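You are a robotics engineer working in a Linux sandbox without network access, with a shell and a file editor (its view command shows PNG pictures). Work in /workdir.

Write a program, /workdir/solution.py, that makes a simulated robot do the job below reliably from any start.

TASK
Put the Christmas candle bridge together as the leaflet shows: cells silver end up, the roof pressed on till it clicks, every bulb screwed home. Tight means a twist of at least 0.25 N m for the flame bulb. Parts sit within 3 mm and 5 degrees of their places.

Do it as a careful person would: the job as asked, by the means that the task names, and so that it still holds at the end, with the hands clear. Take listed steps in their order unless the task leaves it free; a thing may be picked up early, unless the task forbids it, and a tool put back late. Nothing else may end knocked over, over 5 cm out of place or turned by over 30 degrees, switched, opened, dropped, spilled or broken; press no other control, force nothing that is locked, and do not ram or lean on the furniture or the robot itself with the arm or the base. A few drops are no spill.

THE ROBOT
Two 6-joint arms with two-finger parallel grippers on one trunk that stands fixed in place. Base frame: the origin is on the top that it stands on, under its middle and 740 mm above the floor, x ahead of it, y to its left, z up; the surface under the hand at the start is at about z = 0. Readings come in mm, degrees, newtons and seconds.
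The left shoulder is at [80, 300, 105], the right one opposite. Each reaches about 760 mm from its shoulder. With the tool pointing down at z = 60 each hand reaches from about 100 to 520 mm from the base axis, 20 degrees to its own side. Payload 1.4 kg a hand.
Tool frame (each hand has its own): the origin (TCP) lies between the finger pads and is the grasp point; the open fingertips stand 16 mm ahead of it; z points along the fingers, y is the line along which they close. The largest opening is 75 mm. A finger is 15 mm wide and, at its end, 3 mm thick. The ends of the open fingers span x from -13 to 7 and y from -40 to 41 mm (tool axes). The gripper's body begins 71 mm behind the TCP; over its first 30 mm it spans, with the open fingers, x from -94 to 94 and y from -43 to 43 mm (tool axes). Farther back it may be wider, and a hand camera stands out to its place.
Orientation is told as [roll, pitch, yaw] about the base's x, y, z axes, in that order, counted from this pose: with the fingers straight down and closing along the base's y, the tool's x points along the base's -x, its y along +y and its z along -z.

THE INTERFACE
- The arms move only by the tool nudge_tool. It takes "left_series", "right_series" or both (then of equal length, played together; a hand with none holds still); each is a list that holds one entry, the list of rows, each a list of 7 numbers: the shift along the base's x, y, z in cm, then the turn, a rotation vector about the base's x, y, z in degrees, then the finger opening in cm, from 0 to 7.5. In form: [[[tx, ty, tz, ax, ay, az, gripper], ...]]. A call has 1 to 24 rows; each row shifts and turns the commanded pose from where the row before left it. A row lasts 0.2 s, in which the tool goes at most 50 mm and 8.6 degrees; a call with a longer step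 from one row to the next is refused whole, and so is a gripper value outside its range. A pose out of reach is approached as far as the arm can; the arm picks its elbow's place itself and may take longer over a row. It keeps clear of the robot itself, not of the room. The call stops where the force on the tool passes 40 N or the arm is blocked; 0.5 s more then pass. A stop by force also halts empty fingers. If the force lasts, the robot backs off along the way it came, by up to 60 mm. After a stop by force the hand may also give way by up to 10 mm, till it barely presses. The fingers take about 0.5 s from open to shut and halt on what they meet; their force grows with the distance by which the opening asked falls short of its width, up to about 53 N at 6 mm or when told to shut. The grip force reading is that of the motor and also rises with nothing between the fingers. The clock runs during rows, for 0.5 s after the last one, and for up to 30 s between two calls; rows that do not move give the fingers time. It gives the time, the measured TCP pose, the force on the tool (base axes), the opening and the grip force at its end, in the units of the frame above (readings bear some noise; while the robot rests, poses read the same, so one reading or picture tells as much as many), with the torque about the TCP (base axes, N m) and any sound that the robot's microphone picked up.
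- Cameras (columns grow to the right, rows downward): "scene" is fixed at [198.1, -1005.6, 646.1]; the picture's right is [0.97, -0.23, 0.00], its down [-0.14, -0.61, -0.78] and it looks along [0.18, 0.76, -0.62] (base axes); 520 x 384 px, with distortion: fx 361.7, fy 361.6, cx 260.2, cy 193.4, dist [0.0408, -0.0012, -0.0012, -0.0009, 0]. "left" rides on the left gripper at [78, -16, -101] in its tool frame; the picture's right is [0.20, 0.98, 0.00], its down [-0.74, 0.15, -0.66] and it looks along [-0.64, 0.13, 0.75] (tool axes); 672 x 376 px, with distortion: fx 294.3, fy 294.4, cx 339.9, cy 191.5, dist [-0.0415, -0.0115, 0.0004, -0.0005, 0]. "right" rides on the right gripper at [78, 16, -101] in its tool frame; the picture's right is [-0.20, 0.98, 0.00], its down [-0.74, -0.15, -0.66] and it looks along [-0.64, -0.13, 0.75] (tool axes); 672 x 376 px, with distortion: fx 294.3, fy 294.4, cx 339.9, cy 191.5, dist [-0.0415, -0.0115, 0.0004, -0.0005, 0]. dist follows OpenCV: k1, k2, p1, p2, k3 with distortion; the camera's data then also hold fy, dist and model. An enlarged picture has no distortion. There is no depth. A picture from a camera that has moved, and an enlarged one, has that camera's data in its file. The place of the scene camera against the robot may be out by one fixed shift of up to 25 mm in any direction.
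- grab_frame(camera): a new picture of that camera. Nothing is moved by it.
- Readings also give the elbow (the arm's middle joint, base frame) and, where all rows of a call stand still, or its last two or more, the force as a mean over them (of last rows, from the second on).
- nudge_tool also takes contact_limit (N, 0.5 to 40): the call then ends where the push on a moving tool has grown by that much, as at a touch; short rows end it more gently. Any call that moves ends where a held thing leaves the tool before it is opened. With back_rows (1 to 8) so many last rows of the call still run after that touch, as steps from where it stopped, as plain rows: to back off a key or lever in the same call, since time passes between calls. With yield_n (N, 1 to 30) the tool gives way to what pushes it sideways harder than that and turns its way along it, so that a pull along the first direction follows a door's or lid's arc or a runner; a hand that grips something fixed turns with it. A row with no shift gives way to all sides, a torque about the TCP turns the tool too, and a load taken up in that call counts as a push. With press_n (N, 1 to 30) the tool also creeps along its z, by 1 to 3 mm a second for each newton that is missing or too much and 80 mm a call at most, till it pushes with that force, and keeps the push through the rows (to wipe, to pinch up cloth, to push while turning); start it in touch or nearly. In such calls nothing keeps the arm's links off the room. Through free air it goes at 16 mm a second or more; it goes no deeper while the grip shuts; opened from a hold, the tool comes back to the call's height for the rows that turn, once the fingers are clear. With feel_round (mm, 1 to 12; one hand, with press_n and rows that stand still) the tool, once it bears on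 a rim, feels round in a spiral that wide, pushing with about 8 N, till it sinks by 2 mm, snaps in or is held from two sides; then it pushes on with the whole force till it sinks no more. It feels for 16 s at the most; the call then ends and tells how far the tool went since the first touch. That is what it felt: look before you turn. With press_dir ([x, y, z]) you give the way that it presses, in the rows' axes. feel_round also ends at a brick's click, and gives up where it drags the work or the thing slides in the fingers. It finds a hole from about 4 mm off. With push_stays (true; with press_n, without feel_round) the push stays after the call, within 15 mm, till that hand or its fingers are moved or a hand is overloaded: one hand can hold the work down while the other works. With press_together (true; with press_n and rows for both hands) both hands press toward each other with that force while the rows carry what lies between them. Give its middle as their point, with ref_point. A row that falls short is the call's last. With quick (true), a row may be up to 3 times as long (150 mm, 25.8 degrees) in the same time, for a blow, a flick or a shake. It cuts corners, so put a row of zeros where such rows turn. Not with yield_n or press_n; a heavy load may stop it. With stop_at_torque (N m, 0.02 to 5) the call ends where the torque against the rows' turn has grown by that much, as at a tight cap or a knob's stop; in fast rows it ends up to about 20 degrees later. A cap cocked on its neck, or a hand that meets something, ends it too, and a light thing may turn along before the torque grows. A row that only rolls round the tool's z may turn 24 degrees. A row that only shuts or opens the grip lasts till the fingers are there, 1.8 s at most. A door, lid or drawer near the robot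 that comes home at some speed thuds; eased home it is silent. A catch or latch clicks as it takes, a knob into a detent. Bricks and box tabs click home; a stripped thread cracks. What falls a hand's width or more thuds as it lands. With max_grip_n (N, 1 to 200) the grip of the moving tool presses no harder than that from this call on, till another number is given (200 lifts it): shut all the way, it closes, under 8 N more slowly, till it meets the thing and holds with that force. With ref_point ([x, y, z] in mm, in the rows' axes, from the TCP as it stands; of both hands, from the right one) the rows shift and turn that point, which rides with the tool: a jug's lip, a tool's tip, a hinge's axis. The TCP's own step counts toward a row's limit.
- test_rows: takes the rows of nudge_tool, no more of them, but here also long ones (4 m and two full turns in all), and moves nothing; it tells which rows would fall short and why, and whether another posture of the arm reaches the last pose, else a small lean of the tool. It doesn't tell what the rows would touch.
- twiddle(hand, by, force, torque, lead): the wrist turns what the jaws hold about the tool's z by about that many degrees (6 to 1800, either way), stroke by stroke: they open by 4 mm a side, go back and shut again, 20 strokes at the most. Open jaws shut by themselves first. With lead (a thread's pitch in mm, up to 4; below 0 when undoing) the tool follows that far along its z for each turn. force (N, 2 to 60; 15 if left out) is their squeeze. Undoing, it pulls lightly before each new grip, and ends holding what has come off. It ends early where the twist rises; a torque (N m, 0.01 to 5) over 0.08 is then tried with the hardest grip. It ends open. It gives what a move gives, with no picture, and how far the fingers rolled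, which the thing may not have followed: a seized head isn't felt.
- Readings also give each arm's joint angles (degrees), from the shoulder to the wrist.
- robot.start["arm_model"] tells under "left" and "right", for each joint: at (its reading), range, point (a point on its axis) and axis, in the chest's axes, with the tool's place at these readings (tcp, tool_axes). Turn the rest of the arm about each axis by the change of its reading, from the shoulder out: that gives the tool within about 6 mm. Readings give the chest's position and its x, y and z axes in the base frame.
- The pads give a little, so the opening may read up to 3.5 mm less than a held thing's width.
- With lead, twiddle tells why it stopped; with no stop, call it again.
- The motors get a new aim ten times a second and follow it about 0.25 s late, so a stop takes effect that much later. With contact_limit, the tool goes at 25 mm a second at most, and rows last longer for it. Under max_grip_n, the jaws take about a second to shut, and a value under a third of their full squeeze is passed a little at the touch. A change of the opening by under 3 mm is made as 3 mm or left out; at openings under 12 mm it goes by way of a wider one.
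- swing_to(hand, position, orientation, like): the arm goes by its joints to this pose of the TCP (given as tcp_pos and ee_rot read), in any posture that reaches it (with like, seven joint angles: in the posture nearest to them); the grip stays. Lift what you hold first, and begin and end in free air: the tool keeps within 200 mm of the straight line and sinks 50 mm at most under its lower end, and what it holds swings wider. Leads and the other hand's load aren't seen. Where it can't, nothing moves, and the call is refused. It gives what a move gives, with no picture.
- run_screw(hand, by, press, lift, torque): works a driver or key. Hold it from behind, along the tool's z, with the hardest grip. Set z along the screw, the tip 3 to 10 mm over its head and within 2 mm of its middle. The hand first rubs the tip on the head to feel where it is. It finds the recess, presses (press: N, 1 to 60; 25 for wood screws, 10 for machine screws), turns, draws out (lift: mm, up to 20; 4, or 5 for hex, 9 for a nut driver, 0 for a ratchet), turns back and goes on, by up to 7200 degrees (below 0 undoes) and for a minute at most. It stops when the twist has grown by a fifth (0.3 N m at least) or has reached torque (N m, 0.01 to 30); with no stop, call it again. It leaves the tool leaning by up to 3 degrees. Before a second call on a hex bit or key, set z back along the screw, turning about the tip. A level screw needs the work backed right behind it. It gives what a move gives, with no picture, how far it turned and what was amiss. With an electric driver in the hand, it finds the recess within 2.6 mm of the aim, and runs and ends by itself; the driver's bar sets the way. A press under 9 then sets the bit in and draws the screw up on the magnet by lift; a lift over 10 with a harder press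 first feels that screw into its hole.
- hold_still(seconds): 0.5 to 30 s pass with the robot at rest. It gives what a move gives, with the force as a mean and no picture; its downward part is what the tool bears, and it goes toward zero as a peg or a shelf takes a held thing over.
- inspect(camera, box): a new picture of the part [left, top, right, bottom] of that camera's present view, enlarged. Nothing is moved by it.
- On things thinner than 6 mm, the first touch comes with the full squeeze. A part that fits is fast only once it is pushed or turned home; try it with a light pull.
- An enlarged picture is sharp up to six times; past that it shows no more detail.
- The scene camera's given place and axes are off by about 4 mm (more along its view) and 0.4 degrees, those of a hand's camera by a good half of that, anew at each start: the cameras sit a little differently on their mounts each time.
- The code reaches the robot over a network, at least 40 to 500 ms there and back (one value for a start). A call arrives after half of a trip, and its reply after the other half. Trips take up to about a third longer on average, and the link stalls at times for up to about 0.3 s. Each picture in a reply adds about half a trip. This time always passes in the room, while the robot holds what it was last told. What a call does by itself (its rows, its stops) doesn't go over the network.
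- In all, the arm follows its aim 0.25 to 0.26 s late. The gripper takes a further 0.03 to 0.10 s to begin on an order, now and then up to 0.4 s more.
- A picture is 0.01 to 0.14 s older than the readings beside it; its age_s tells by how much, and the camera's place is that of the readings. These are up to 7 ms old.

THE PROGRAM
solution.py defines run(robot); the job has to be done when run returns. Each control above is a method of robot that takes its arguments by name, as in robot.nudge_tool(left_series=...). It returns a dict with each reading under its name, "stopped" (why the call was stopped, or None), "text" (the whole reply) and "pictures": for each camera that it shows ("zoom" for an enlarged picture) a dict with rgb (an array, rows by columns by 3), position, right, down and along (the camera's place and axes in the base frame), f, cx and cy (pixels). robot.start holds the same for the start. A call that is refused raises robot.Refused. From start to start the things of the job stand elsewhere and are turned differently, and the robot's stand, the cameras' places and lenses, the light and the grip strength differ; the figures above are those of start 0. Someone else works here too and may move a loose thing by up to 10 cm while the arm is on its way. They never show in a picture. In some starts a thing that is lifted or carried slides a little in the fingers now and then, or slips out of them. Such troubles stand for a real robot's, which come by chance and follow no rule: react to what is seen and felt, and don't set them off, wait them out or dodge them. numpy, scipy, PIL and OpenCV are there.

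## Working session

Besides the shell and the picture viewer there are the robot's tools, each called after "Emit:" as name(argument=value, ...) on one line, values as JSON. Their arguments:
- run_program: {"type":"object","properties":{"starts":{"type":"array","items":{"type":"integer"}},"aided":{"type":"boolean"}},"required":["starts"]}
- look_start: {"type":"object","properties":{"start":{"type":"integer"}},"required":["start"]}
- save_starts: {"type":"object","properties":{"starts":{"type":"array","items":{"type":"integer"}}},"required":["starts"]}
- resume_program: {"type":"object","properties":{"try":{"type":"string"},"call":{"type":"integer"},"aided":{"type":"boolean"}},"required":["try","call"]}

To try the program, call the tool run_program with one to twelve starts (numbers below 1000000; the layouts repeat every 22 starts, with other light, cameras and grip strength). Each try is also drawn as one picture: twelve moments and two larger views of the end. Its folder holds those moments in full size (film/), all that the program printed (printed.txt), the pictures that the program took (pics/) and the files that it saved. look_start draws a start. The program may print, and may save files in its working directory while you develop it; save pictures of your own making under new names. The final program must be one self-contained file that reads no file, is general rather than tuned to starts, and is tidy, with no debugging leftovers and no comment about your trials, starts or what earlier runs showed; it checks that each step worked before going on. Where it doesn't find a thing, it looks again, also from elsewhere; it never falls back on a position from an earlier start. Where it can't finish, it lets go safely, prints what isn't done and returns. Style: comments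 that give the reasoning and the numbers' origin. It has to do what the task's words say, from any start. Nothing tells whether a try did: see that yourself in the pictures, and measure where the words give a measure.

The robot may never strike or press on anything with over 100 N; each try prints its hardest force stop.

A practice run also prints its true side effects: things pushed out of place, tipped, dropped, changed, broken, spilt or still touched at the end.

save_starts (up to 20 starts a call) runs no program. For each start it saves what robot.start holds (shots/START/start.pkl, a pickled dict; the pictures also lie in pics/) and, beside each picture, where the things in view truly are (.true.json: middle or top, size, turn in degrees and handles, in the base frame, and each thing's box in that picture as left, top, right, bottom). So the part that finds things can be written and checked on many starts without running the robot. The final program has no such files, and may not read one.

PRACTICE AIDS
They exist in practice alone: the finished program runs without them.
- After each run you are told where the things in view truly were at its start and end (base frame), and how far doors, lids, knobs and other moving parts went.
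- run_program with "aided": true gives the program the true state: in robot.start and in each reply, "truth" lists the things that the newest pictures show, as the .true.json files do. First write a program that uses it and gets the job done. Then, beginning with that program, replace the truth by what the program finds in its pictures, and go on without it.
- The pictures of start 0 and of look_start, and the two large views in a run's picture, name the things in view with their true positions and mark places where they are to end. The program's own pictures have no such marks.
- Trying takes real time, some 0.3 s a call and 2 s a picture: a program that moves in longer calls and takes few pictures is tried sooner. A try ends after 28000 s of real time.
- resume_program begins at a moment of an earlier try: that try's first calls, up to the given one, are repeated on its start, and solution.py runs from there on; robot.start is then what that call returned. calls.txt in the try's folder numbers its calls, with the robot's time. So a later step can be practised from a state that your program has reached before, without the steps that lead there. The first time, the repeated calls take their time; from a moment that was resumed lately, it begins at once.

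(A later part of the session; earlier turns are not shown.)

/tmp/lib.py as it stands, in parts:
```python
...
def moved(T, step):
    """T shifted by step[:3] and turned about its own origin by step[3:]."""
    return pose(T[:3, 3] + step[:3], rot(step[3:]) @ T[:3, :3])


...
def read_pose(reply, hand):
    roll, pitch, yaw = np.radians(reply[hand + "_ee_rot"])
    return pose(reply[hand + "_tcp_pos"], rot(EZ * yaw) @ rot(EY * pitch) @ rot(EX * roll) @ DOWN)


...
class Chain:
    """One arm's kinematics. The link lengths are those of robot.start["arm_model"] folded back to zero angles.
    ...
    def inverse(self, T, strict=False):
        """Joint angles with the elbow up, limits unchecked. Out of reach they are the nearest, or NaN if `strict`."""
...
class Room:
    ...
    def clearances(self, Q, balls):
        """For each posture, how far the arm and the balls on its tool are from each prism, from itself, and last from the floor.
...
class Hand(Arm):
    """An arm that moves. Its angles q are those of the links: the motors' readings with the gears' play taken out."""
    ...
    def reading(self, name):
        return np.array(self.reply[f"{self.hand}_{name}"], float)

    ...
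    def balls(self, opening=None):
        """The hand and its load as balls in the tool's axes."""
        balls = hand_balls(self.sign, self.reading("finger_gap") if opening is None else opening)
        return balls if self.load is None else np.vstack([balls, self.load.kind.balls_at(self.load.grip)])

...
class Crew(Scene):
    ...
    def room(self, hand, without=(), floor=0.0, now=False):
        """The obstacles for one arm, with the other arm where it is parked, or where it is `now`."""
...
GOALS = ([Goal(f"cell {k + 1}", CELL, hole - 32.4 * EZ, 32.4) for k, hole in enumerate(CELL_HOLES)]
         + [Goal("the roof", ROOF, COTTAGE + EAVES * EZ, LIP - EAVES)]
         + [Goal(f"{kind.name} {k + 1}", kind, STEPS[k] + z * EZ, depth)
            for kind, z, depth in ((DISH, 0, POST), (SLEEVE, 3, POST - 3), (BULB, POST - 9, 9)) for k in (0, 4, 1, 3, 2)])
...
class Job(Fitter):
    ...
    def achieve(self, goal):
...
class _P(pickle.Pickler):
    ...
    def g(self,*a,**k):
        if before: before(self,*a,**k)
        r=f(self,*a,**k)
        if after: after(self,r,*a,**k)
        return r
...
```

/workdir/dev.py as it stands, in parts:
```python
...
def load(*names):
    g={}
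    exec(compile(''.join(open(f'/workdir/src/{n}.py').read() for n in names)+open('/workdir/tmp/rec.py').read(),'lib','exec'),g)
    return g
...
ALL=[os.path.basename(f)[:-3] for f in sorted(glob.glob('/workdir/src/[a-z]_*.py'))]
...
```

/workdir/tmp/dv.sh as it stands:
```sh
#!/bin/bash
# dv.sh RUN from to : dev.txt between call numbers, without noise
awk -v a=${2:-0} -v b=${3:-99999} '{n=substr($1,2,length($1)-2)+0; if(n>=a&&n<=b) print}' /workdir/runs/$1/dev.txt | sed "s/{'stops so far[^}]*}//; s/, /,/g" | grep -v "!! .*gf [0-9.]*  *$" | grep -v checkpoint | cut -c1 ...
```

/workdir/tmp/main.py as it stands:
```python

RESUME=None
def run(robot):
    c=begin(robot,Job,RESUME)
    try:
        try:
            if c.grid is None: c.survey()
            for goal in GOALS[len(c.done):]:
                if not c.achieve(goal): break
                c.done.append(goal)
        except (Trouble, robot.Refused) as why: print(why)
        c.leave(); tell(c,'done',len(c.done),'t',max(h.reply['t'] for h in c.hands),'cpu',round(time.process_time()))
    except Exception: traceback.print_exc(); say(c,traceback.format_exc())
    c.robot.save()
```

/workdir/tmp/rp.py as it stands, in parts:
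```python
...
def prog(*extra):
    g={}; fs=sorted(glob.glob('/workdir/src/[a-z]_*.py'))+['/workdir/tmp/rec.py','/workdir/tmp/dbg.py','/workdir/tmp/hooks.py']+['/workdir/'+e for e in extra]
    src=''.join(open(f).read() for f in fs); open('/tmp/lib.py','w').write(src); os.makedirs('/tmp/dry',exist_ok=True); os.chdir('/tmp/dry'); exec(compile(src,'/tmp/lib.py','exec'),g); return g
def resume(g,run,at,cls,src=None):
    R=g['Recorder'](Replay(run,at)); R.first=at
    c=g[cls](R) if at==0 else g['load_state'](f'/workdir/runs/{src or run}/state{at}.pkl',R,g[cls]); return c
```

```bash
cd /workdir && cat > tmp/as1.py <<'EOF'
from dev import *
src=''.join(open(f'/workdir/src/{n}.py').read() for n in ALL); g={}; exec(compile(src,'lib','exec'),g); globals().update({k:v for k,v in g.items() if k[0]!='_'})
np.set_printoptions(precision=1,suppress=True,linewidth=170)
for run,n in [('025_start5',203),('025_start11',218),('025_start9',648),('025_start9',869),('025_start12',210),('025_start12',326),('025_start4',281),('025_start11',1442)]:
    D=pickle.load(open(f'/workdir/runs/{run}/log.pkl','rb')); L=D['log']
    name,k,r,_=L[n-1]
    if name!='nudge_tool': print(run,n,name); continue
    hand='right' if 'right_series' in k else 'left'; ch=Chain(D['start'],hand)
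    prev=[x for x in L[:n-1] if hand+'_tcp_pos' in x[2]][-1][2]
    T=read_pose(prev,hand); q0=ch.inverse(T)
    for row in k[hand+'_series'][0]: T=moved(T,np.r_[np.array(row[:3])*10,np.radians(row[3:6])])
    q1=ch.inverse(read_pose(r,hand))
    print(run,n,hand,'rows',len(k[hand+'_series'][0]),'dt',round(r['t']-prev['t'],2)); print('  before',np.degrees(q0),'after',np.degrees(q1),'miss',np.degrees(q1-ch.inverse(T)),'tcp',r[hand+'_tcp_pos'],'F',r[hand+'_ft_force'],r[hand+'_ft_torque'])
    print('  ',[l[:200] for l in r['text'].split('\n') if not l.startswith(('left_','right_','chest','t:'))][:4])
print(np.degrees(ch.limits))
EOF
./py tmp/as1.py
```

```text
025_start5 203 right rows 6 dt 2.5
  before [69.  58.8 37.8 40.5 93.9  6.6] after [69.2 58.4 45.5 35.1 94.3  7.1] miss [ 0.1  0.  -0.1  1.9  0.3  0.3] tcp [287.7, 278.5, 32.2] F [2.0, 2.8, 5.0] [-0.08, 0.17, 0.13]
   ["right joints allow a turn about the tool's z of: [110.0, -120.0]"]
025_start11 218 right rows 6 dt 2.0
  before [ 61.7  58.2  41.9  33.6  75.5 -15.6] after [ 61.3  59.   47.8  28.9  75.9 -15.8] miss [ 0.  -0.5  0.7  1.2 -0.6 -0.2] tcp [339.3, 270.2, 27.2] F [-0.6, 1.1, 7.1] [-0.16, -0.14, -0.2]
   ["right joints allow a turn about the tool's z of: [130.0, -100.0]"]
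025_start9 648 right rows 5 dt 2.5
  before [-53.3 -16.6 139.2  26.6 101.7  16.1] after [-53.7 -12.6 144.7  18.2 101.6  16.1] miss [-0.3  0.2 -0.4  1.4 -0.1  0.1] tcp [200.1, -527.4, 14.0] F [-1.5, 4.9, 11.6] [0.16, -0.14, 0.1]
   ["right joints allow a turn about the tool's z of: [100.0, -140.0]"]
025_start9 869 right rows 5 dt 2.4
  before [-33.9  51.9  45.8  69.2  91.    7.9] after [-34.4  51.3  54.2  62.4  91.    7.6] miss [-0.1  0.1 -0.1  1.8 -0.8 -0.2] tcp [462.5, -572.1, 17.9] F [5.1, -0.9, 2.5] [-0.02, 0.09, -0.02]
   ["right joints allow a turn about the tool's z of: [110.0, -130.0]", 'stops so far: 2, the hardest at 46 N']
025_start12 210 right rows 4 dt 2.5
  before [ 37.2  17.3  84.5  74.1  87.6 -46.2] after [ 37.3  16.4  87.4  73.3  88.2 -46.1] miss [ 0.   0.4 -0.1  1.8  0.7 -0.3] tcp [337.4, -121.9, 115.4] F [3.3, 0.1, 3.7] [-0.09, 0.05, -0.03]
   ["right joints allow a turn about the tool's z of: [170.0, -70.0]"]
025_start12 326 right rows 13 dt 3.8
  before [ 52.8   8.7 100.9  67.8  78.2 -89.4] after [ 34.3   9.8  94.1  63.6  80.9 -46.8] miss [ 0.1 -0.9 -0.1 -0.5 -1.2 -0.9] tcp [344.2, -112.7, 120.5] F [-2.2, 0.3, 4.6] [0.04, 0.0, 0.04]
   ["right joints allow a turn about the tool's z of: [170.0, -70.0]"]
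025_start4 281 right rows 6 dt 2.3
  before [38.6 56.  39.6 52.5 86.7 -1.3] after [38.1 56.6 46.6 46.3 86.9 -1.3] miss [-0.   0.9 -0.6  0.6 -0.4 -0.1] tcp [508.9, 62.0, 24.1] F [5.6, 4.8, 0.6] [0.02, 0.04, 0.01]
   ["right joints allow a turn about the tool's z of: [120.0, -120.0]"]
025_start11 1442 right rows 8 dt 2.4
  before [  3.1  56.2  34.5  83.9  85.3 -38.1] after [  3.3  52.5  50.3  71.8  85.2 -37.7] miss [ 0.  -0.8  2.8 -1.   0.4  0.5] tcp [529.8, -285.9, 25.6] F [6.9, -0.4, -0.1] [-0.03, 0.01, 0.01]
   ["right joints allow a turn about the tool's z of: [160.0, -80.0]"]
[[-148.  173.]
 [ -88.  118.]
 [   2.  175.]
 [ -88.   88.]
 [   2.  178.]
 [-118.  118.]]
```

```bash
cd /workdir && cat > tmp/as2.py <<'EOF'
from rp import *
np.set_printoptions(precision=1,suppress=True,linewidth=190)
g=prog('tmp/main.py'); globals().update({k:v for k,v in g.items() if k[0]!='_'})
run,at,end=sys.argv[1],int(sys.argv[2]),int(sys.argv[3])
c=resume(g,run,at,'Job'); g['_C'][:]=[c]; g['checkpoint']=lambda c:None; c.robot.save=lambda **k:None; g['snapshot']=lambda *a:None
n0=Hand.note
def note(h,aims):
    r=n0(h,aims); n=len(c.robot.log)+c.robot.first
    print(n,h.hand,len(aims),'q',np.degrees(h.motors),'aim-q',np.degrees(h.inverse(h.aim)-h.motors),'F',h.reading('ft_force'),'adrift',h.adrift)
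    if n>=end:
        R=c.room(h); cl=R.clearances(h.q[None],h.balls())[0]; print('clear',np.sort(cl)[:5],np.argsort(cl)[:5],len(cl)); raise SystemExit
    return r
Hand.note=note
c.achieve(GOALS[len(c.done)])
EOF
grep checkpoint runs/025_start5/dev.txt | head -8; grep checkpoint runs/025_start11/dev.txt | head -9 | tail -4;  ./py tmp/as2.py 025_start5 199 203; ./py tmp/as2.py 025_start11 213 220
```

```text
[50] checkpoint 50 t 120.4 cpu 6
[78] checkpoint 78 t 159.8 cpu 8
[109] checkpoint 109 t 197.0 cpu 10
[146] checkpoint 146 t 242.2 cpu 12
[174] checkpoint 174 t 283.6 cpu 13
[199] checkpoint 199 t 322.8 cpu 15
[206] checkpoint 206 t 336.2 cpu 15
[242] checkpoint 242 t 378.4 cpu 17
[188] checkpoint 188 t 256.4 cpu 15
[213] checkpoint 213 t 287.4 cpu 17
[227] checkpoint 227 t 313.1 cpu 18
[295] checkpoint 295 t 383.1 cpu 23
200 right 12 q [69.  58.8 37.8 40.5 93.9  6.6] aim-q [ 0.1  0.4 -1.   0.2  0.6  0.5] F [-2.3 -6.4 -1.1] adrift False
203 right 4 q [69.2 58.4 45.5 35.1 94.3  7.1] aim-q [-0.1  0.2 -0.4 -1.9  0.3  0.2] F [2.  2.8 5. ] adrift False
clear [ 0.7  5.2 14.9 30.  30. ] [81 66 68  0  4] 82
214 right 24 q [ 49.4  51.1  43.2  34.8  77.6 -12.1] aim-q [ 0.1  1.2 -1.7  0.  -0.2 -0.6] F [-0.8  1.   0.3] adrift False
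215 right 4 q [ 61.7  58.2  41.9  33.6  75.5 -15.6] aim-q [ 0.   0.3  0.  -0.4 -0.2 -0.5] F [-4.1 -6.3 -1.4] adrift False
218 right 4 q [ 61.3  59.   47.8  28.9  75.9 -15.8] aim-q [ 0.   0.8 -0.7 -1.6  0.4 -0.3] F [-0.6  1.1  7.1] adrift False
220 right 4 q [ 61.4  60.6  45.2  27.7  76.  -15.8] aim-q [ 0.1 -0.1  1.  -1.2  0.3 -0.3] F [-3.9 -6.3 -1.1] adrift False
clear [ 2.3  4.2 30.  30.  30. ] [63 76  2  0  4] 77
```

```bash
cd /workdir && cat tmp/w6.py; echo ------; cat tmp/w7.py; echo ------; cat tmp/w8.py; echo -----; cat dev.py | head -60; ls -la /tmp/eps*.pkl
```

```text
__name__='x'
exec(open('/workdir/tmp/w5.py').read())
from shapefit import bundle
V=[]
for e in episodes(DISH):
    for w in e['w'][:3]:
        c,h,t=setup(DISH,w); T=h.T@t.grip; V.append(dict(P=w['p'],fit=T,others=[],prior=np.linalg.inv(spread(2,0)+spread(0,(6,6,.01),T[:3,:3]))))
def model(P): return [lathe([(P['r0'],0),(P['r1'],P['z1'])],'yellow'),Rim((0,0,P['z1']),P['r1'],'yellow'),Rim((0,0,P['z1']),P['r2'],'dark'),Rim((0,0,P['z3']),P['r3'],'dark')]
ep0=g['edge_points']
def ep(p,S,T,o,sp):
    r=[ep0(p,[s],T,o,sp) for s in S]; return tuple(np.concatenate([x[k] if k<3 else x[k]+i for i,x in enumerate(r)]) for k in range(4))
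g['edge_points']=ep
P=dict(r0=20.65,r1=20.65,z1=10.8,r2=18.8,z3=3,r3=7.7)
for v in V: v['fit']=fit_edges([(v['P'],[])],model(P)[1:2]+model(P)[3:],v['fit'],np.linalg.inv(v['prior']),(10,6,4)).T
for reach,sc in ((8,3),(5,1.5),(3,.8),(3,.6)): P=bundle(g,model,P,['r0','z1','r2','z3','r3'],V,3,sc,reach,5)
ims=[]
for v in V[2::3][:8]:
    p=v['P']; im=overlay(g,p,[(model(P),v['fit'])],1.5,()); u,w=(1.5*p.project(apply(v['fit'],DISH.centre))).astype(int); ims.append(cv2.getRectSubPix(im,(440,400),(float(u),float(w))))
cv2.imwrite('/tmp/sheet.png',np.vstack([np.hstack(ims[:4]),np.hstack(ims[4:8])]))
for v in V[::3]: print((gap(v['T0'],v['fit'])[:3]@v['P'].T[:3,:3]).round(1),np.degrees(gap(v['T0'],v['fit'])[3:]@v['P'].T[:3,:3]).round(1))
------
exec(open('/workdir/tmp/w6.py').read().split("P=dict(r0")[0])
from scipy.optimize import minimize
V=V[1::3]+V[2::3]
def score(p,P,T,cache={}):
    s=0
    for r,z,wt in ((P['r1'],P['z1'],1),(P['r2'],P['z1'],.6),(P['r3'],P['z3'],1),(P['r0'],0,1)):
        X=apply(T,ring(r,z,90)); uv=p.project(X); ok=p.shows(uv)
        if z==0: ok&=((p.T[:3,3]-X)*(X-T[:3,3])).sum(1)>300
        s+=wt*(cv2.remap(p.G,uv[ok,None].astype(np.float32),None,cv2.INTER_LINEAR)).sum()
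    return s
def grad(p,sg):
    L=cv2.GaussianBlur(np.log(p.rgb+8),(0,0),1.0); G=np.sqrt((cv2.Sobel(L,-1,1,0)**2+cv2.Sobel(L,-1,0,1)**2).sum(2)); p.G=cv2.GaussianBlur(np.sqrt(np.minimum(G,1.0)),(0,0),sg)
def mv(T,x): return T@pose((0,0,6))@pose(x[:3],rot(np.r_[x[3:],0]/25))@pose((0,0,-6))
P=dict(r0=20.9,r1=20.9,z1=10.5,r2=19.0,z3=2.2,r3=7.85); keys=['r0','z1','r2','z3','r3']
for it,sg in enumerate((2,1.5,1,1)):
    for v in V:
        p=v['P']; grad(p,sg); best=None; c=apply(v['fit'],(0,0,6))
        for a in ((-4,-2,0,2,4,6) if it<2 else (0,)):
            T0=turned(v['fit'],p.T[:3,0]*a*DEG,c)
            r=minimize(lambda x:-score(p,P,mv(T0,x)),np.zeros(5),method='Nelder-Mead',options=dict(initial_simplex=np.vstack([np.zeros(5),np.eye(5)*.6]),xatol=.02,fatol=.02))
            if best is None or r.fun<best[0]: best=r.fun,mv(T0,r.x)
        v['fit']=best[1]
    P=bundle(g,model,P,keys,V,3,1.2,3,5)
ims=[]
for v in V[10:18]:
    p=v['P']; im=overlay(g,p,[(model(P),v['fit'])],1.5,()); u,w=(1.5*p.project(apply(v['fit'],DISH.centre))).astype(int); ims.append(cv2.getRectSubPix(im,(440,400),(float(u),float(w))))
cv2.imwrite('/tmp/sheet.png',np.vstack([np.hstack(ims[:4]),np.hstack(ims[4:8])]))
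for v in V[::2]: print((gap(v['T0'],v['fit'])[:3]@v['P'].T[:3,:3]).round(1),np.degrees(gap(v['T0'],v['fit'])[3:]@v['P'].T[:3,:3]).round(1))
------
__name__='x'
exec(open('/workdir/tmp/w5.py').read())
from shapefit import bundle
ims=[]
def go(kind,model,P,keys):
    V=[]
    for e in episodes(kind):
        for w in e['w'][1:4]:
            c,h,t=setup(kind,w); T=h.T@t.grip; V.append(dict(P=w['p'],fit=T,others=c.o,prior=np.linalg.inv(spread(1.5,0)+spread(0,(1.5,1.5,.01),T[:3,:3]))))
    for reach,sc in ((6,2),(4,1),(3,.6)): P=bundle(g,model,P,keys,V,3,sc,reach,5)
    for v in V[1::3][:7]:
        p=v['P']; im=overlay(g,p,[(model(P),v['fit'])],2,v['others']); u,w=(2*p.project(apply(v['fit'],kind.centre))).astype(int); ims.append(cv2.getRectSubPix(im,(240,500),(float(u),float(w))))
    print(np.array([gap(v['T0'],v['fit'])[:3]@v['P'].T[:3,:3] for v in V[1::3]]).T.round(1))
go(SLEEVE,lambda P:[lathe([(P['r'],P['z0']),(P['r'],P['z1'])],'white'),Rim((0,0,62),P['b'],'dark')],dict(r=10.8,z0=.4,z1=61.6,b=7.7),['r','z1','b'])
go(BULB,lambda P:[lathe([(P['a'],9.6),(P['b'],13.8),(P['c'],20),(P['d'],27.7),(P['e'],37.6),(P['g'],45),(P['f'],54)],'yellow'),lathe([(P['t'],P['z0']),(P['r'],P['z1']),(P['r'],9.6)],'silver')],dict(a=7.3,b=9.7,c=10.3,d=10.3,e=7.8,g=4.9,f=1.3,t=2.8,z0=.2,z1=2,r=4.4),['a','b','e','g','f','t','z0','r'])
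while len(ims)<14: ims.append(ims[-1])
cv2.imwrite('/tmp/sheet.png',np.vstack([np.hstack(ims[:7]),np.hstack(ims[7:14])]))
-----
import sys,pickle,json,glob,os,time,re
import numpy as np, cv2
np.set_printoptions(suppress=True,linewidth=200,precision=2)
from tools import sheet
def load(*names):
    g={}
    exec(compile(''.join(open(f'/workdir/src/{n}.py').read() for n in names)+open('/workdir/tmp/rec.py').read(),'lib','exec'),g)
    return g
def loadpic(path):
    d=json.load(open(path[:-4]+'.json')); d['rgb']=cv2.cvtColor(cv2.imread(path),cv2.COLOR_BGR2RGB); return d
def overlay(g,pic,items,k=1,others=(),check=True):
    im=cv2.resize(cv2.cvtColor(pic.rgb.clip(0,255).astype(np.uint8),cv2.COLOR_RGB2BGR),None,fx=k,fy=k,interpolation=cv2.INTER_CUBIC)
    for pieces,T in items:
        X,uv,n,o=g['edge_points'](pic,pieces,T,others,4)
        if not len(X): continue
        d,good=g['find_edges'](pic,uv,n,np.array([str(s.colour) for s in pieces])[o],3)
        for p,a,b in zip(uv,d,good):
            cv2.circle(im,tuple(np.round(((p+.5)*k-.5)*8).astype(int).tolist()),8,(0,255,0) if b and abs(a)<1.3 else (255,0,255),-1,shift=3)
    return im
ALL=[os.path.basename(f)[:-3] for f in sorted(glob.glob('/workdir/src/[a-z]_*.py'))]
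def draw(g,c,pic,k=1.0):
    im=cv2.resize(cv2.cvtColor(pic.rgb.clip(0,255).astype(np.uint8),cv2.COLOR_RGB2BGR),None,fx=k,fy=k,interpolation=cv2.INTER_CUBIC)
    for t in c.things+[c.leaflet]*bool(c.leaflet):
        T=c.where(t); p=None
        for s in t.kind.pieces:
            C=pic.outline(s.corners,T)
            if C is not None:
                p=((pic.pixels(C).clip(-4e3,4e3)+.5)*k-.5); cv2.polylines(im,[np.round(p*8).astype(np.int32)],True,(0,255,0) if t.sightings>2 else (255,0,255),1,cv2.LINE_AA,3)
        if p is not None and t.kind.name not in('bridge','leaflet'): cv2.putText(im,t.kind.name[:6]+str(t.sightings),tuple((p.max(0)).astype(int).tolist()),0,.4,(0,255,255),1,cv2.LINE_AA)
    return im

class LazyPic(dict):
    def __missing__(s,k):
        if k!='rgb': raise KeyError(k)
        return cv2.cvtColor(cv2.imread(s.path),cv2.COLOR_BGR2RGB)
def loadlog(run):
    D=pickle.load(open(f'/workdir/runs/{run}/log.pkl','rb'))
    fs=sorted((f for f in glob.glob(f'/workdir/runs/{run}/pics/*.png') if not os.path.basename(f).startswith('000')),key=lambda f:int(os.path.basename(f).split('_')[0]))
    P=[(r['pictures'],c) for n,k,r,_ in D['log'] for c in r.get('pictures',{})]
    for (d,c),f in zip(P,fs[len(fs)-len(P):]):
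        assert c in f; d[c]=LazyPic(d[c]); d[c].path=f
    return D
-rw-r--r-- 1 agent agent 298967124 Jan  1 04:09 /tmp/eps.pkl
-rw-r--r-- 1 agent agent 416699771 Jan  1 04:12 /tmp/eps2.pkl
```

```bash
cd /workdir && ls runs/025_start4 | grep -v "^d[0-9]\|^state" ; tail -30 runs/025_start4/printed.txt | cut -c1-200; W=150 tmp/dv.sh 025_start4 690 800 | grep -v "!!" | head -70
```

```text
calls.txt
dev.txt
film
film.png
log.pkl
pics
printed.txt
solution.py
dish 4: the dish is not where it was
dish 4: the right hand does not get to its place
bulb 1: the bridge is not where it was
bulb 1: the right hand was stopped: stopped in row 3 (right hand): the force on the tool passed its limit at 48 N (the readings are from after the stop); the commanded pose is now the measured one
bulb 1: the right hand does not get to its place
bulb 1: the right hand does not get to its place
bulb 1: the right hand does not get to its place
bulb 1: the right hand does not get to its place
bulb 5: the bridge is not where it was
bulb 5: the bridge is not where it was
bulb 5: the right hand does not get to its place
bulb 5: the right hand does not get to its place
bulb 5: the right hand does not get to its place
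bulb 2: the right hand does not get to its place
bulb 4: the bridge is not where it was
bulb 3: the bridge is not where it was
bulb 3: the bridge is not where it was
bulb 3: the right hand does not get to its place
bulb 3: the right hand does not get to its place
done 18 t 2399.5 cpu 104
[690]   twist -43 3 F[2.5,-1.9,5.3] M[-0.02,0.09,0.05] gap 20.0 gf 21.2  
[691]   twist -43 3 F[-3.2,1.2,6.1] M[0.1,0.04,0.08] gap 20.0 gf 21.0  
[692]   twist -43 3 F[-3.6,-0.7,5.5] M[0.12,-0.1,0.05] gap 20.0 gf 20.8  
[694]   examine bulb 1 103/109 81/93 [0.4,0.4,2.3] [-0.4,-2.1] bridge [-4.1,-0.3,-0.0]
[695]   astray [1.3,0.9,-7.2,0.0,-0.3,0.2] F[-3.4,2.0,-1.5] M[-0.04,-0.04,-0.02] gap 30.8 gf 0.0  
[701]   twist -43 3 F[0.5,-0.5,0.9] M[-0.03,-0.08,0.03] gap 20.0 gf 20.7  
[702]   twist -43 3 F[-3.5,0.8,8.0] M[0.07,0.07,0.09] gap 20.0 gf 20.9  
[703]   twist -43 3 F[-3.8,0.1,4.3] M[0.02,0.0,0.03] gap 20.0 gf 21.2  
[705]   examine bulb 1 99/109 87/95 [0.4,0.4,1.9] [-0.4,-2.4] bridge [-4.4,0.0,-0.0]
[706]   astray [-0.1,0.5,-5.1,0.1,-0.2,0.1] F[-2.2,1.7,-1.7] M[-0.01,-0.01,0.01] gap 30.8 gf 0.0  
[710]   twist -43 3 F[1.8,-1.7,4.3] M[0.1,0.05,0.04] gap 20.0 gf 20.9  
[711]   twist -43 3 F[-1.4,0.4,8.6] M[0.11,0.03,0.07] gap 20.0 gf 20.9  
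[712]   twist -43 3 F[-4.1,-0.7,4.6] M[0.1,0.01,0.06] gap 20.0 gf 21.1  
[714]   examine bulb 1 98/109 88/91 [0.4,0.5,1.2] [-0.4,-2.5] bridge [-4.3,0.3,0.1]
[715]   astray [-0.5,0.4,-7.1,-0.3,-0.0,-0.1] F[-2.5,1.3,-1.2] M[-0.01,0.01,-0.02] gap 30.8 gf 0.2  
[719]   twist -43 8 F[-2.7,1.0,5.2] M[-0.03,0.0,0.05] gap 20.0 gf 21.0  
[720]   twist -43 8 F[-4.0,1.1,8.5] M[-0.06,0.04,0.01] gap 20.0 gf 21.2  
[721]   twist -43 8 F[0.2,0.2,11.4] M[0.08,0.02,0.01] gap 20.0 gf 20.7  
[723]   examine bulb 1 100/110 81/82 [0.3,0.3,0.6] [-0.3,-2.1] bridge [-4.5,0.4,0.1]
[724]   astray [0.9,1.1,-9.6,-0.0,-0.2,0.0] F[-2.8,2.2,-1.2] M[-0.04,-0.01,-0.04] gap 30.8 gf 0.1  
[724] TROUBLE the right hand does not get to its place ['achieve','attempt','screw','settle']
[725] search (array([ 397.79054154,-444.93743546, 119.60752643]),) {'least': 1}
[732] searched cell:0 roof:0 dish:0 sleeve:0 bulb:4 bulb strip:1 peg strip:1 cell block:1
[732] == bulb 1
[732] strokes right lean 20 stroke 120
[736]   examine bulb 1 103/104 86/99 [-0.4,0.3,0.8] [0.7,0.3] bridge [-3.8,0.0,-0.1]
[739]   twist -40 8 F[0.6,-2.1,9.1] M[0.05,0.07,0.07] gap 19.6 gf 21.5  
[740]   twist -40 8 F[-0.1,0.1,13.7] M[0.07,0.05,0.05] gap 19.6 gf 20.6  
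[741]   twist -40 8 F[-3.4,0.8,9.5] M[0.0,0.08,0.08] gap 19.6 gf 21.2  
[743]   examine bulb 1 104/108 82/85 [-0.1,0.4,0.2] [0.2,-2.8] bridge [-4.0,0.2,-0.0]
[744]   astray [0.7,-0.9,-10.2,-0.1,-0.1,-0.0] F[-3.9,0.8,-2.5] M[-0.03,-0.02,-0.02] gap 30.4 gf 0.1  
[744] TROUBLE the right hand does not get to its place ['achieve','attempt','screw','settle']
[745] search (array([ 397.77219032,-447.14659577, 118.59480768]),) {'least': 1}
[747] searched cell:0 roof:0 dish:0 sleeve:0 bulb:4 bulb strip:1 peg strip:1 cell block:1
[747] == bulb 1
[747] strokes right lean 15 stroke 130
[750]   examine bulb 1 98/99 93/110 [-0.4,0.1,-0.2] [1.1,0.4] bridge [-4.1,-0.5,-0.0]
[754]   twist -43 8 F[0.8,-0.2,10.8] M[0.07,0.03,0.06] gap 20.0 gf 21.0  
[755]   twist -43 8 F[-3.7,0.9,8.2] M[0.03,-0.02,0.06] gap 20.0 gf 21.5  
[756]   twist -43 8 F[-2.9,-1.0,11.8] M[0.07,0.06,0.24] gap 20.0 gf 21.0  
[758]   examine bulb 1 94/106 91/93 [0.2,0.2,-0.6] [-0.2,-1.7] bridge [-3.9,0.1,-0.0]
[759]   astray [-1.0,0.4,-9.8,-0.0,0.3,-0.1] F[-3.1,1.4,-2.1] M[-0.04,-0.01,-0.04] gap 30.8 gf 0.1  
[759] TROUBLE the right hand does not get to its place ['achieve','attempt','screw','settle']
[760] search (array([ 396.87822489,-445.41322611, 118.47394468]),) {'least': 1}
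[762] searched cell:0 roof:0 dish:0 sleeve:0 bulb:4 bulb strip:1 peg strip:1 cell block:1
[762] == bulb 1
[762] strokes right lean 10 stroke 150
[765]   examine bulb 1 95/95 72/75 [-0.3,-0.2,-1.3] [0.8,0.3] bridge [-3.6,0.4,0.0]
[768]   twist -50 8 F[1.4,-2.2,14.4] M[0.11,0.09,0.24] gap 19.6 gf 21.2  
[769]   twist -50 8 F[-3.2,0.8,6.1] M[0.06,-0.05,0.24] gap 20.0 gf 22.2  
[771]   examine bulb 1 98/99 45/47 [-0.4,0.2,-1.0] [1.3,-2.1] bridge [-3.6,0.8,0.1]
[772]   astray [0.6,0.5,-8.1,0.2,0.1,-0.1] F[-2.3,1.1,-0.5] M[-0.07,0.0,-0.02] gap 30.8 gf 0.0  
[778]   twist -50 8 F[-0.9,0.0,10.0] M[0.16,0.02,0.27] gap 19.6 gf 29.6  
[779]   twist -50 8 F[-0.7,-1.6,13.8] M[0.12,-0.13,0.27] gap 20.0 gf 29.6  
[781]   examine bulb 1 84/85 43/44 [-0.3,-0.0,-1.1] [1.3,-1.9] bridge [-3.9,0.9,-0.0]
[782]   astray [0.4,1.1,-10.1,-0.0,0.3,-0.0] F[-2.5,1.3,-1.9] M[-0.01,-0.03,-0.05] gap 30.8 gf 0.1  
[782] TROUBLE the right hand does not get to its place ['achieve','attempt','screw','settle']
[783] search (array([ 398.98548923,-443.64971373, 117.76920333]),) {'least': 1}
[786] searched cell:0 roof:0 dish:0 sleeve:0 bulb:4 bulb strip:1 peg strip:1 cell block:1
[786] == bulb 1
[786] strokes right lean 25 stroke 130
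[789]   examine bulb 1 107/107 77/90 [-0.5,0.2,-1.0] [1.7,0.9] bridge [-3.9,-0.2,-0.1]
[792]   twist -43 8 F[-0.4,-0.2,8.8] M[0.02,0.06,0.37] gap 19.6 gf 26.3  
[794]   examine bulb 1 105/108 58/75 [-0.5,0.3,-0.5] [1.4,-0.2] bridge [-3.8,-0.3,-0.1]
[796]   astray [1.1,0.0,-6.5,-0.1,0.0,-0.0] F[-2.9,0.8,-2.6] M[0.0,-0.06,0.04] gap 41.6 gf 0.0  
[796] == bulb 5
[796] choose bulb 5 4 cost 4.1 
[796] take bulb left [187.0,56.0,12.0] tilt 91 lean 80 w 20.6
```

```bash
cd /workdir && for s in 0 2 3 4 5 9 11 12; do awk '/== /{g=$3 $4} /  press/{printf "%s p%s %s%s%s | ", g, $3, $(6), "", ""; } END{print ""}' runs/025_start$s/dev.txt >/dev/null; grep "thread\|  press" runs/025_start$s/dev.txt | sed 's/, /,/g' | awk '/thread/{printf "\n%s%s:", $3,$4} /press/{ if ($6 ~ /^\[/) {split($6,a,","); printf " %sN->%s", $3, a[3]} }' | tr -d ']' | grep "N" | tr '\n' ';' | cut -c1-900; echo; done
```

```text
cell1: 8N->-3.2 8N->-3.1 14N->-3.5 20N->-3.5 25N->-6.0 30N->-8.0;cell1: 8N->-35.7;

cell1: 8N->-35.5;cell2: 8N->-35.5;theroof: 8N->-6.9;dish1: 8N->-67.4;dish5: 8N->-67.3;dish2: 8N->-67.1;dish4: 8N->-65.9;dish3: 8N->-66.1 8N->-64.4 14N->-65.8;sleeve1: 8N->-63.8;sleeve5: 8N->-49.5 8N->-63.1;sleeve2: 8N->-64.0;sleeve4: 8N->-63.8;sleeve3: 8N->-63.9;

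cell1: 8N->-34.7;cell2: 8N->-35.2;theroof: 8N->-6.0 8N->-5.9 14N->-6.2 20N->-7.3;dish1: 8N->-69.0;dish5: 8N->-66.3;dish2: 8N->-66.5;dish4: 8N->-65.0;dish3: 8N->-65.7;sleeve1: 8N->-63.1;sleeve5: 8N->-63.2;sleeve2: 8N->-63.3;sleeve4: 8N->-63.0;sleeve3: 8N->-63.7;

cell1: 8N->-35.8;cell2: 8N->-34.4;theroof: 8N->-5.2;dish1: 8N->-68.6;dish5: 8N->-66.2;dish2: 8N->-66.5;dish4: 8N->-65.6;dish3: 8N->-64.6;sleeve1: 8N->-63.3;sleeve5: 8N->-54.4 8N->-64.9;sleeve2: 8N->-59.0 8N->-64.8;sleeve4: 8N->-56.6 8N->-63.3;sleeve3: 8N->-63.5;

cell1: 8N->-36.3;cell2: 8N->-34.2;theroof: 8N->-4.7 8N->-4.3 14N->-5.4;dish1: 8N->-65.8;dish5: 8N->-67.6;dish2: 8N->-65.5;dish4: 8N->-66.5;dish3: 8N->-66.7;sleeve1: 8N->-64.1;sleeve5: 8N->-48.8 8N->-61.9;sleeve2: 8N->-64.2;sleeve4: 8N->-64.2;sleeve3: 8N->-63.9;

cell1: 8N->-36.2;cell2: 8N->-36.2;theroof: 8N->-5.9;dish1: 8N->-65.9;dish5: 8N->-66.5;dish2: 8N->-65.3;dish4: 8N->-64.8;dish3: 8N->-65.3;sleeve1: 8N->-47.0 8N->-63.1;sleeve5: 8N->-63.4;sleeve2: 8N->-63.3;sleeve4: 8N->-45.9 8N->-63.3;sleeve3: 8N->-64.2;

cell1: 8N->-36.9;cell2: 8N->-35.7;theroof: 8N->-7.2;dish1: 8N->-65.7;dish5: 8N->-65.7;dish2: 8N->-65.5;dish4: 8N->-66.0;dish3: 8N->-64.7;sleeve1: 8N->-49.1 8N->-58.9 14N->-64.5;sleeve5: 8N->-47.7 8N->-58.6 14N->-63.9;sleeve2: 8N->-64.8;sleeve4: 8N->-63.4;sleeve3: 8N->-57.9 8N->-63.8;

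cell1: 8N->-2.5 8N->-2.5 14N->-3.2 20N->-3.9 25N->-5.6 30N->-7.9;cell1: 8N->-35.0;
```

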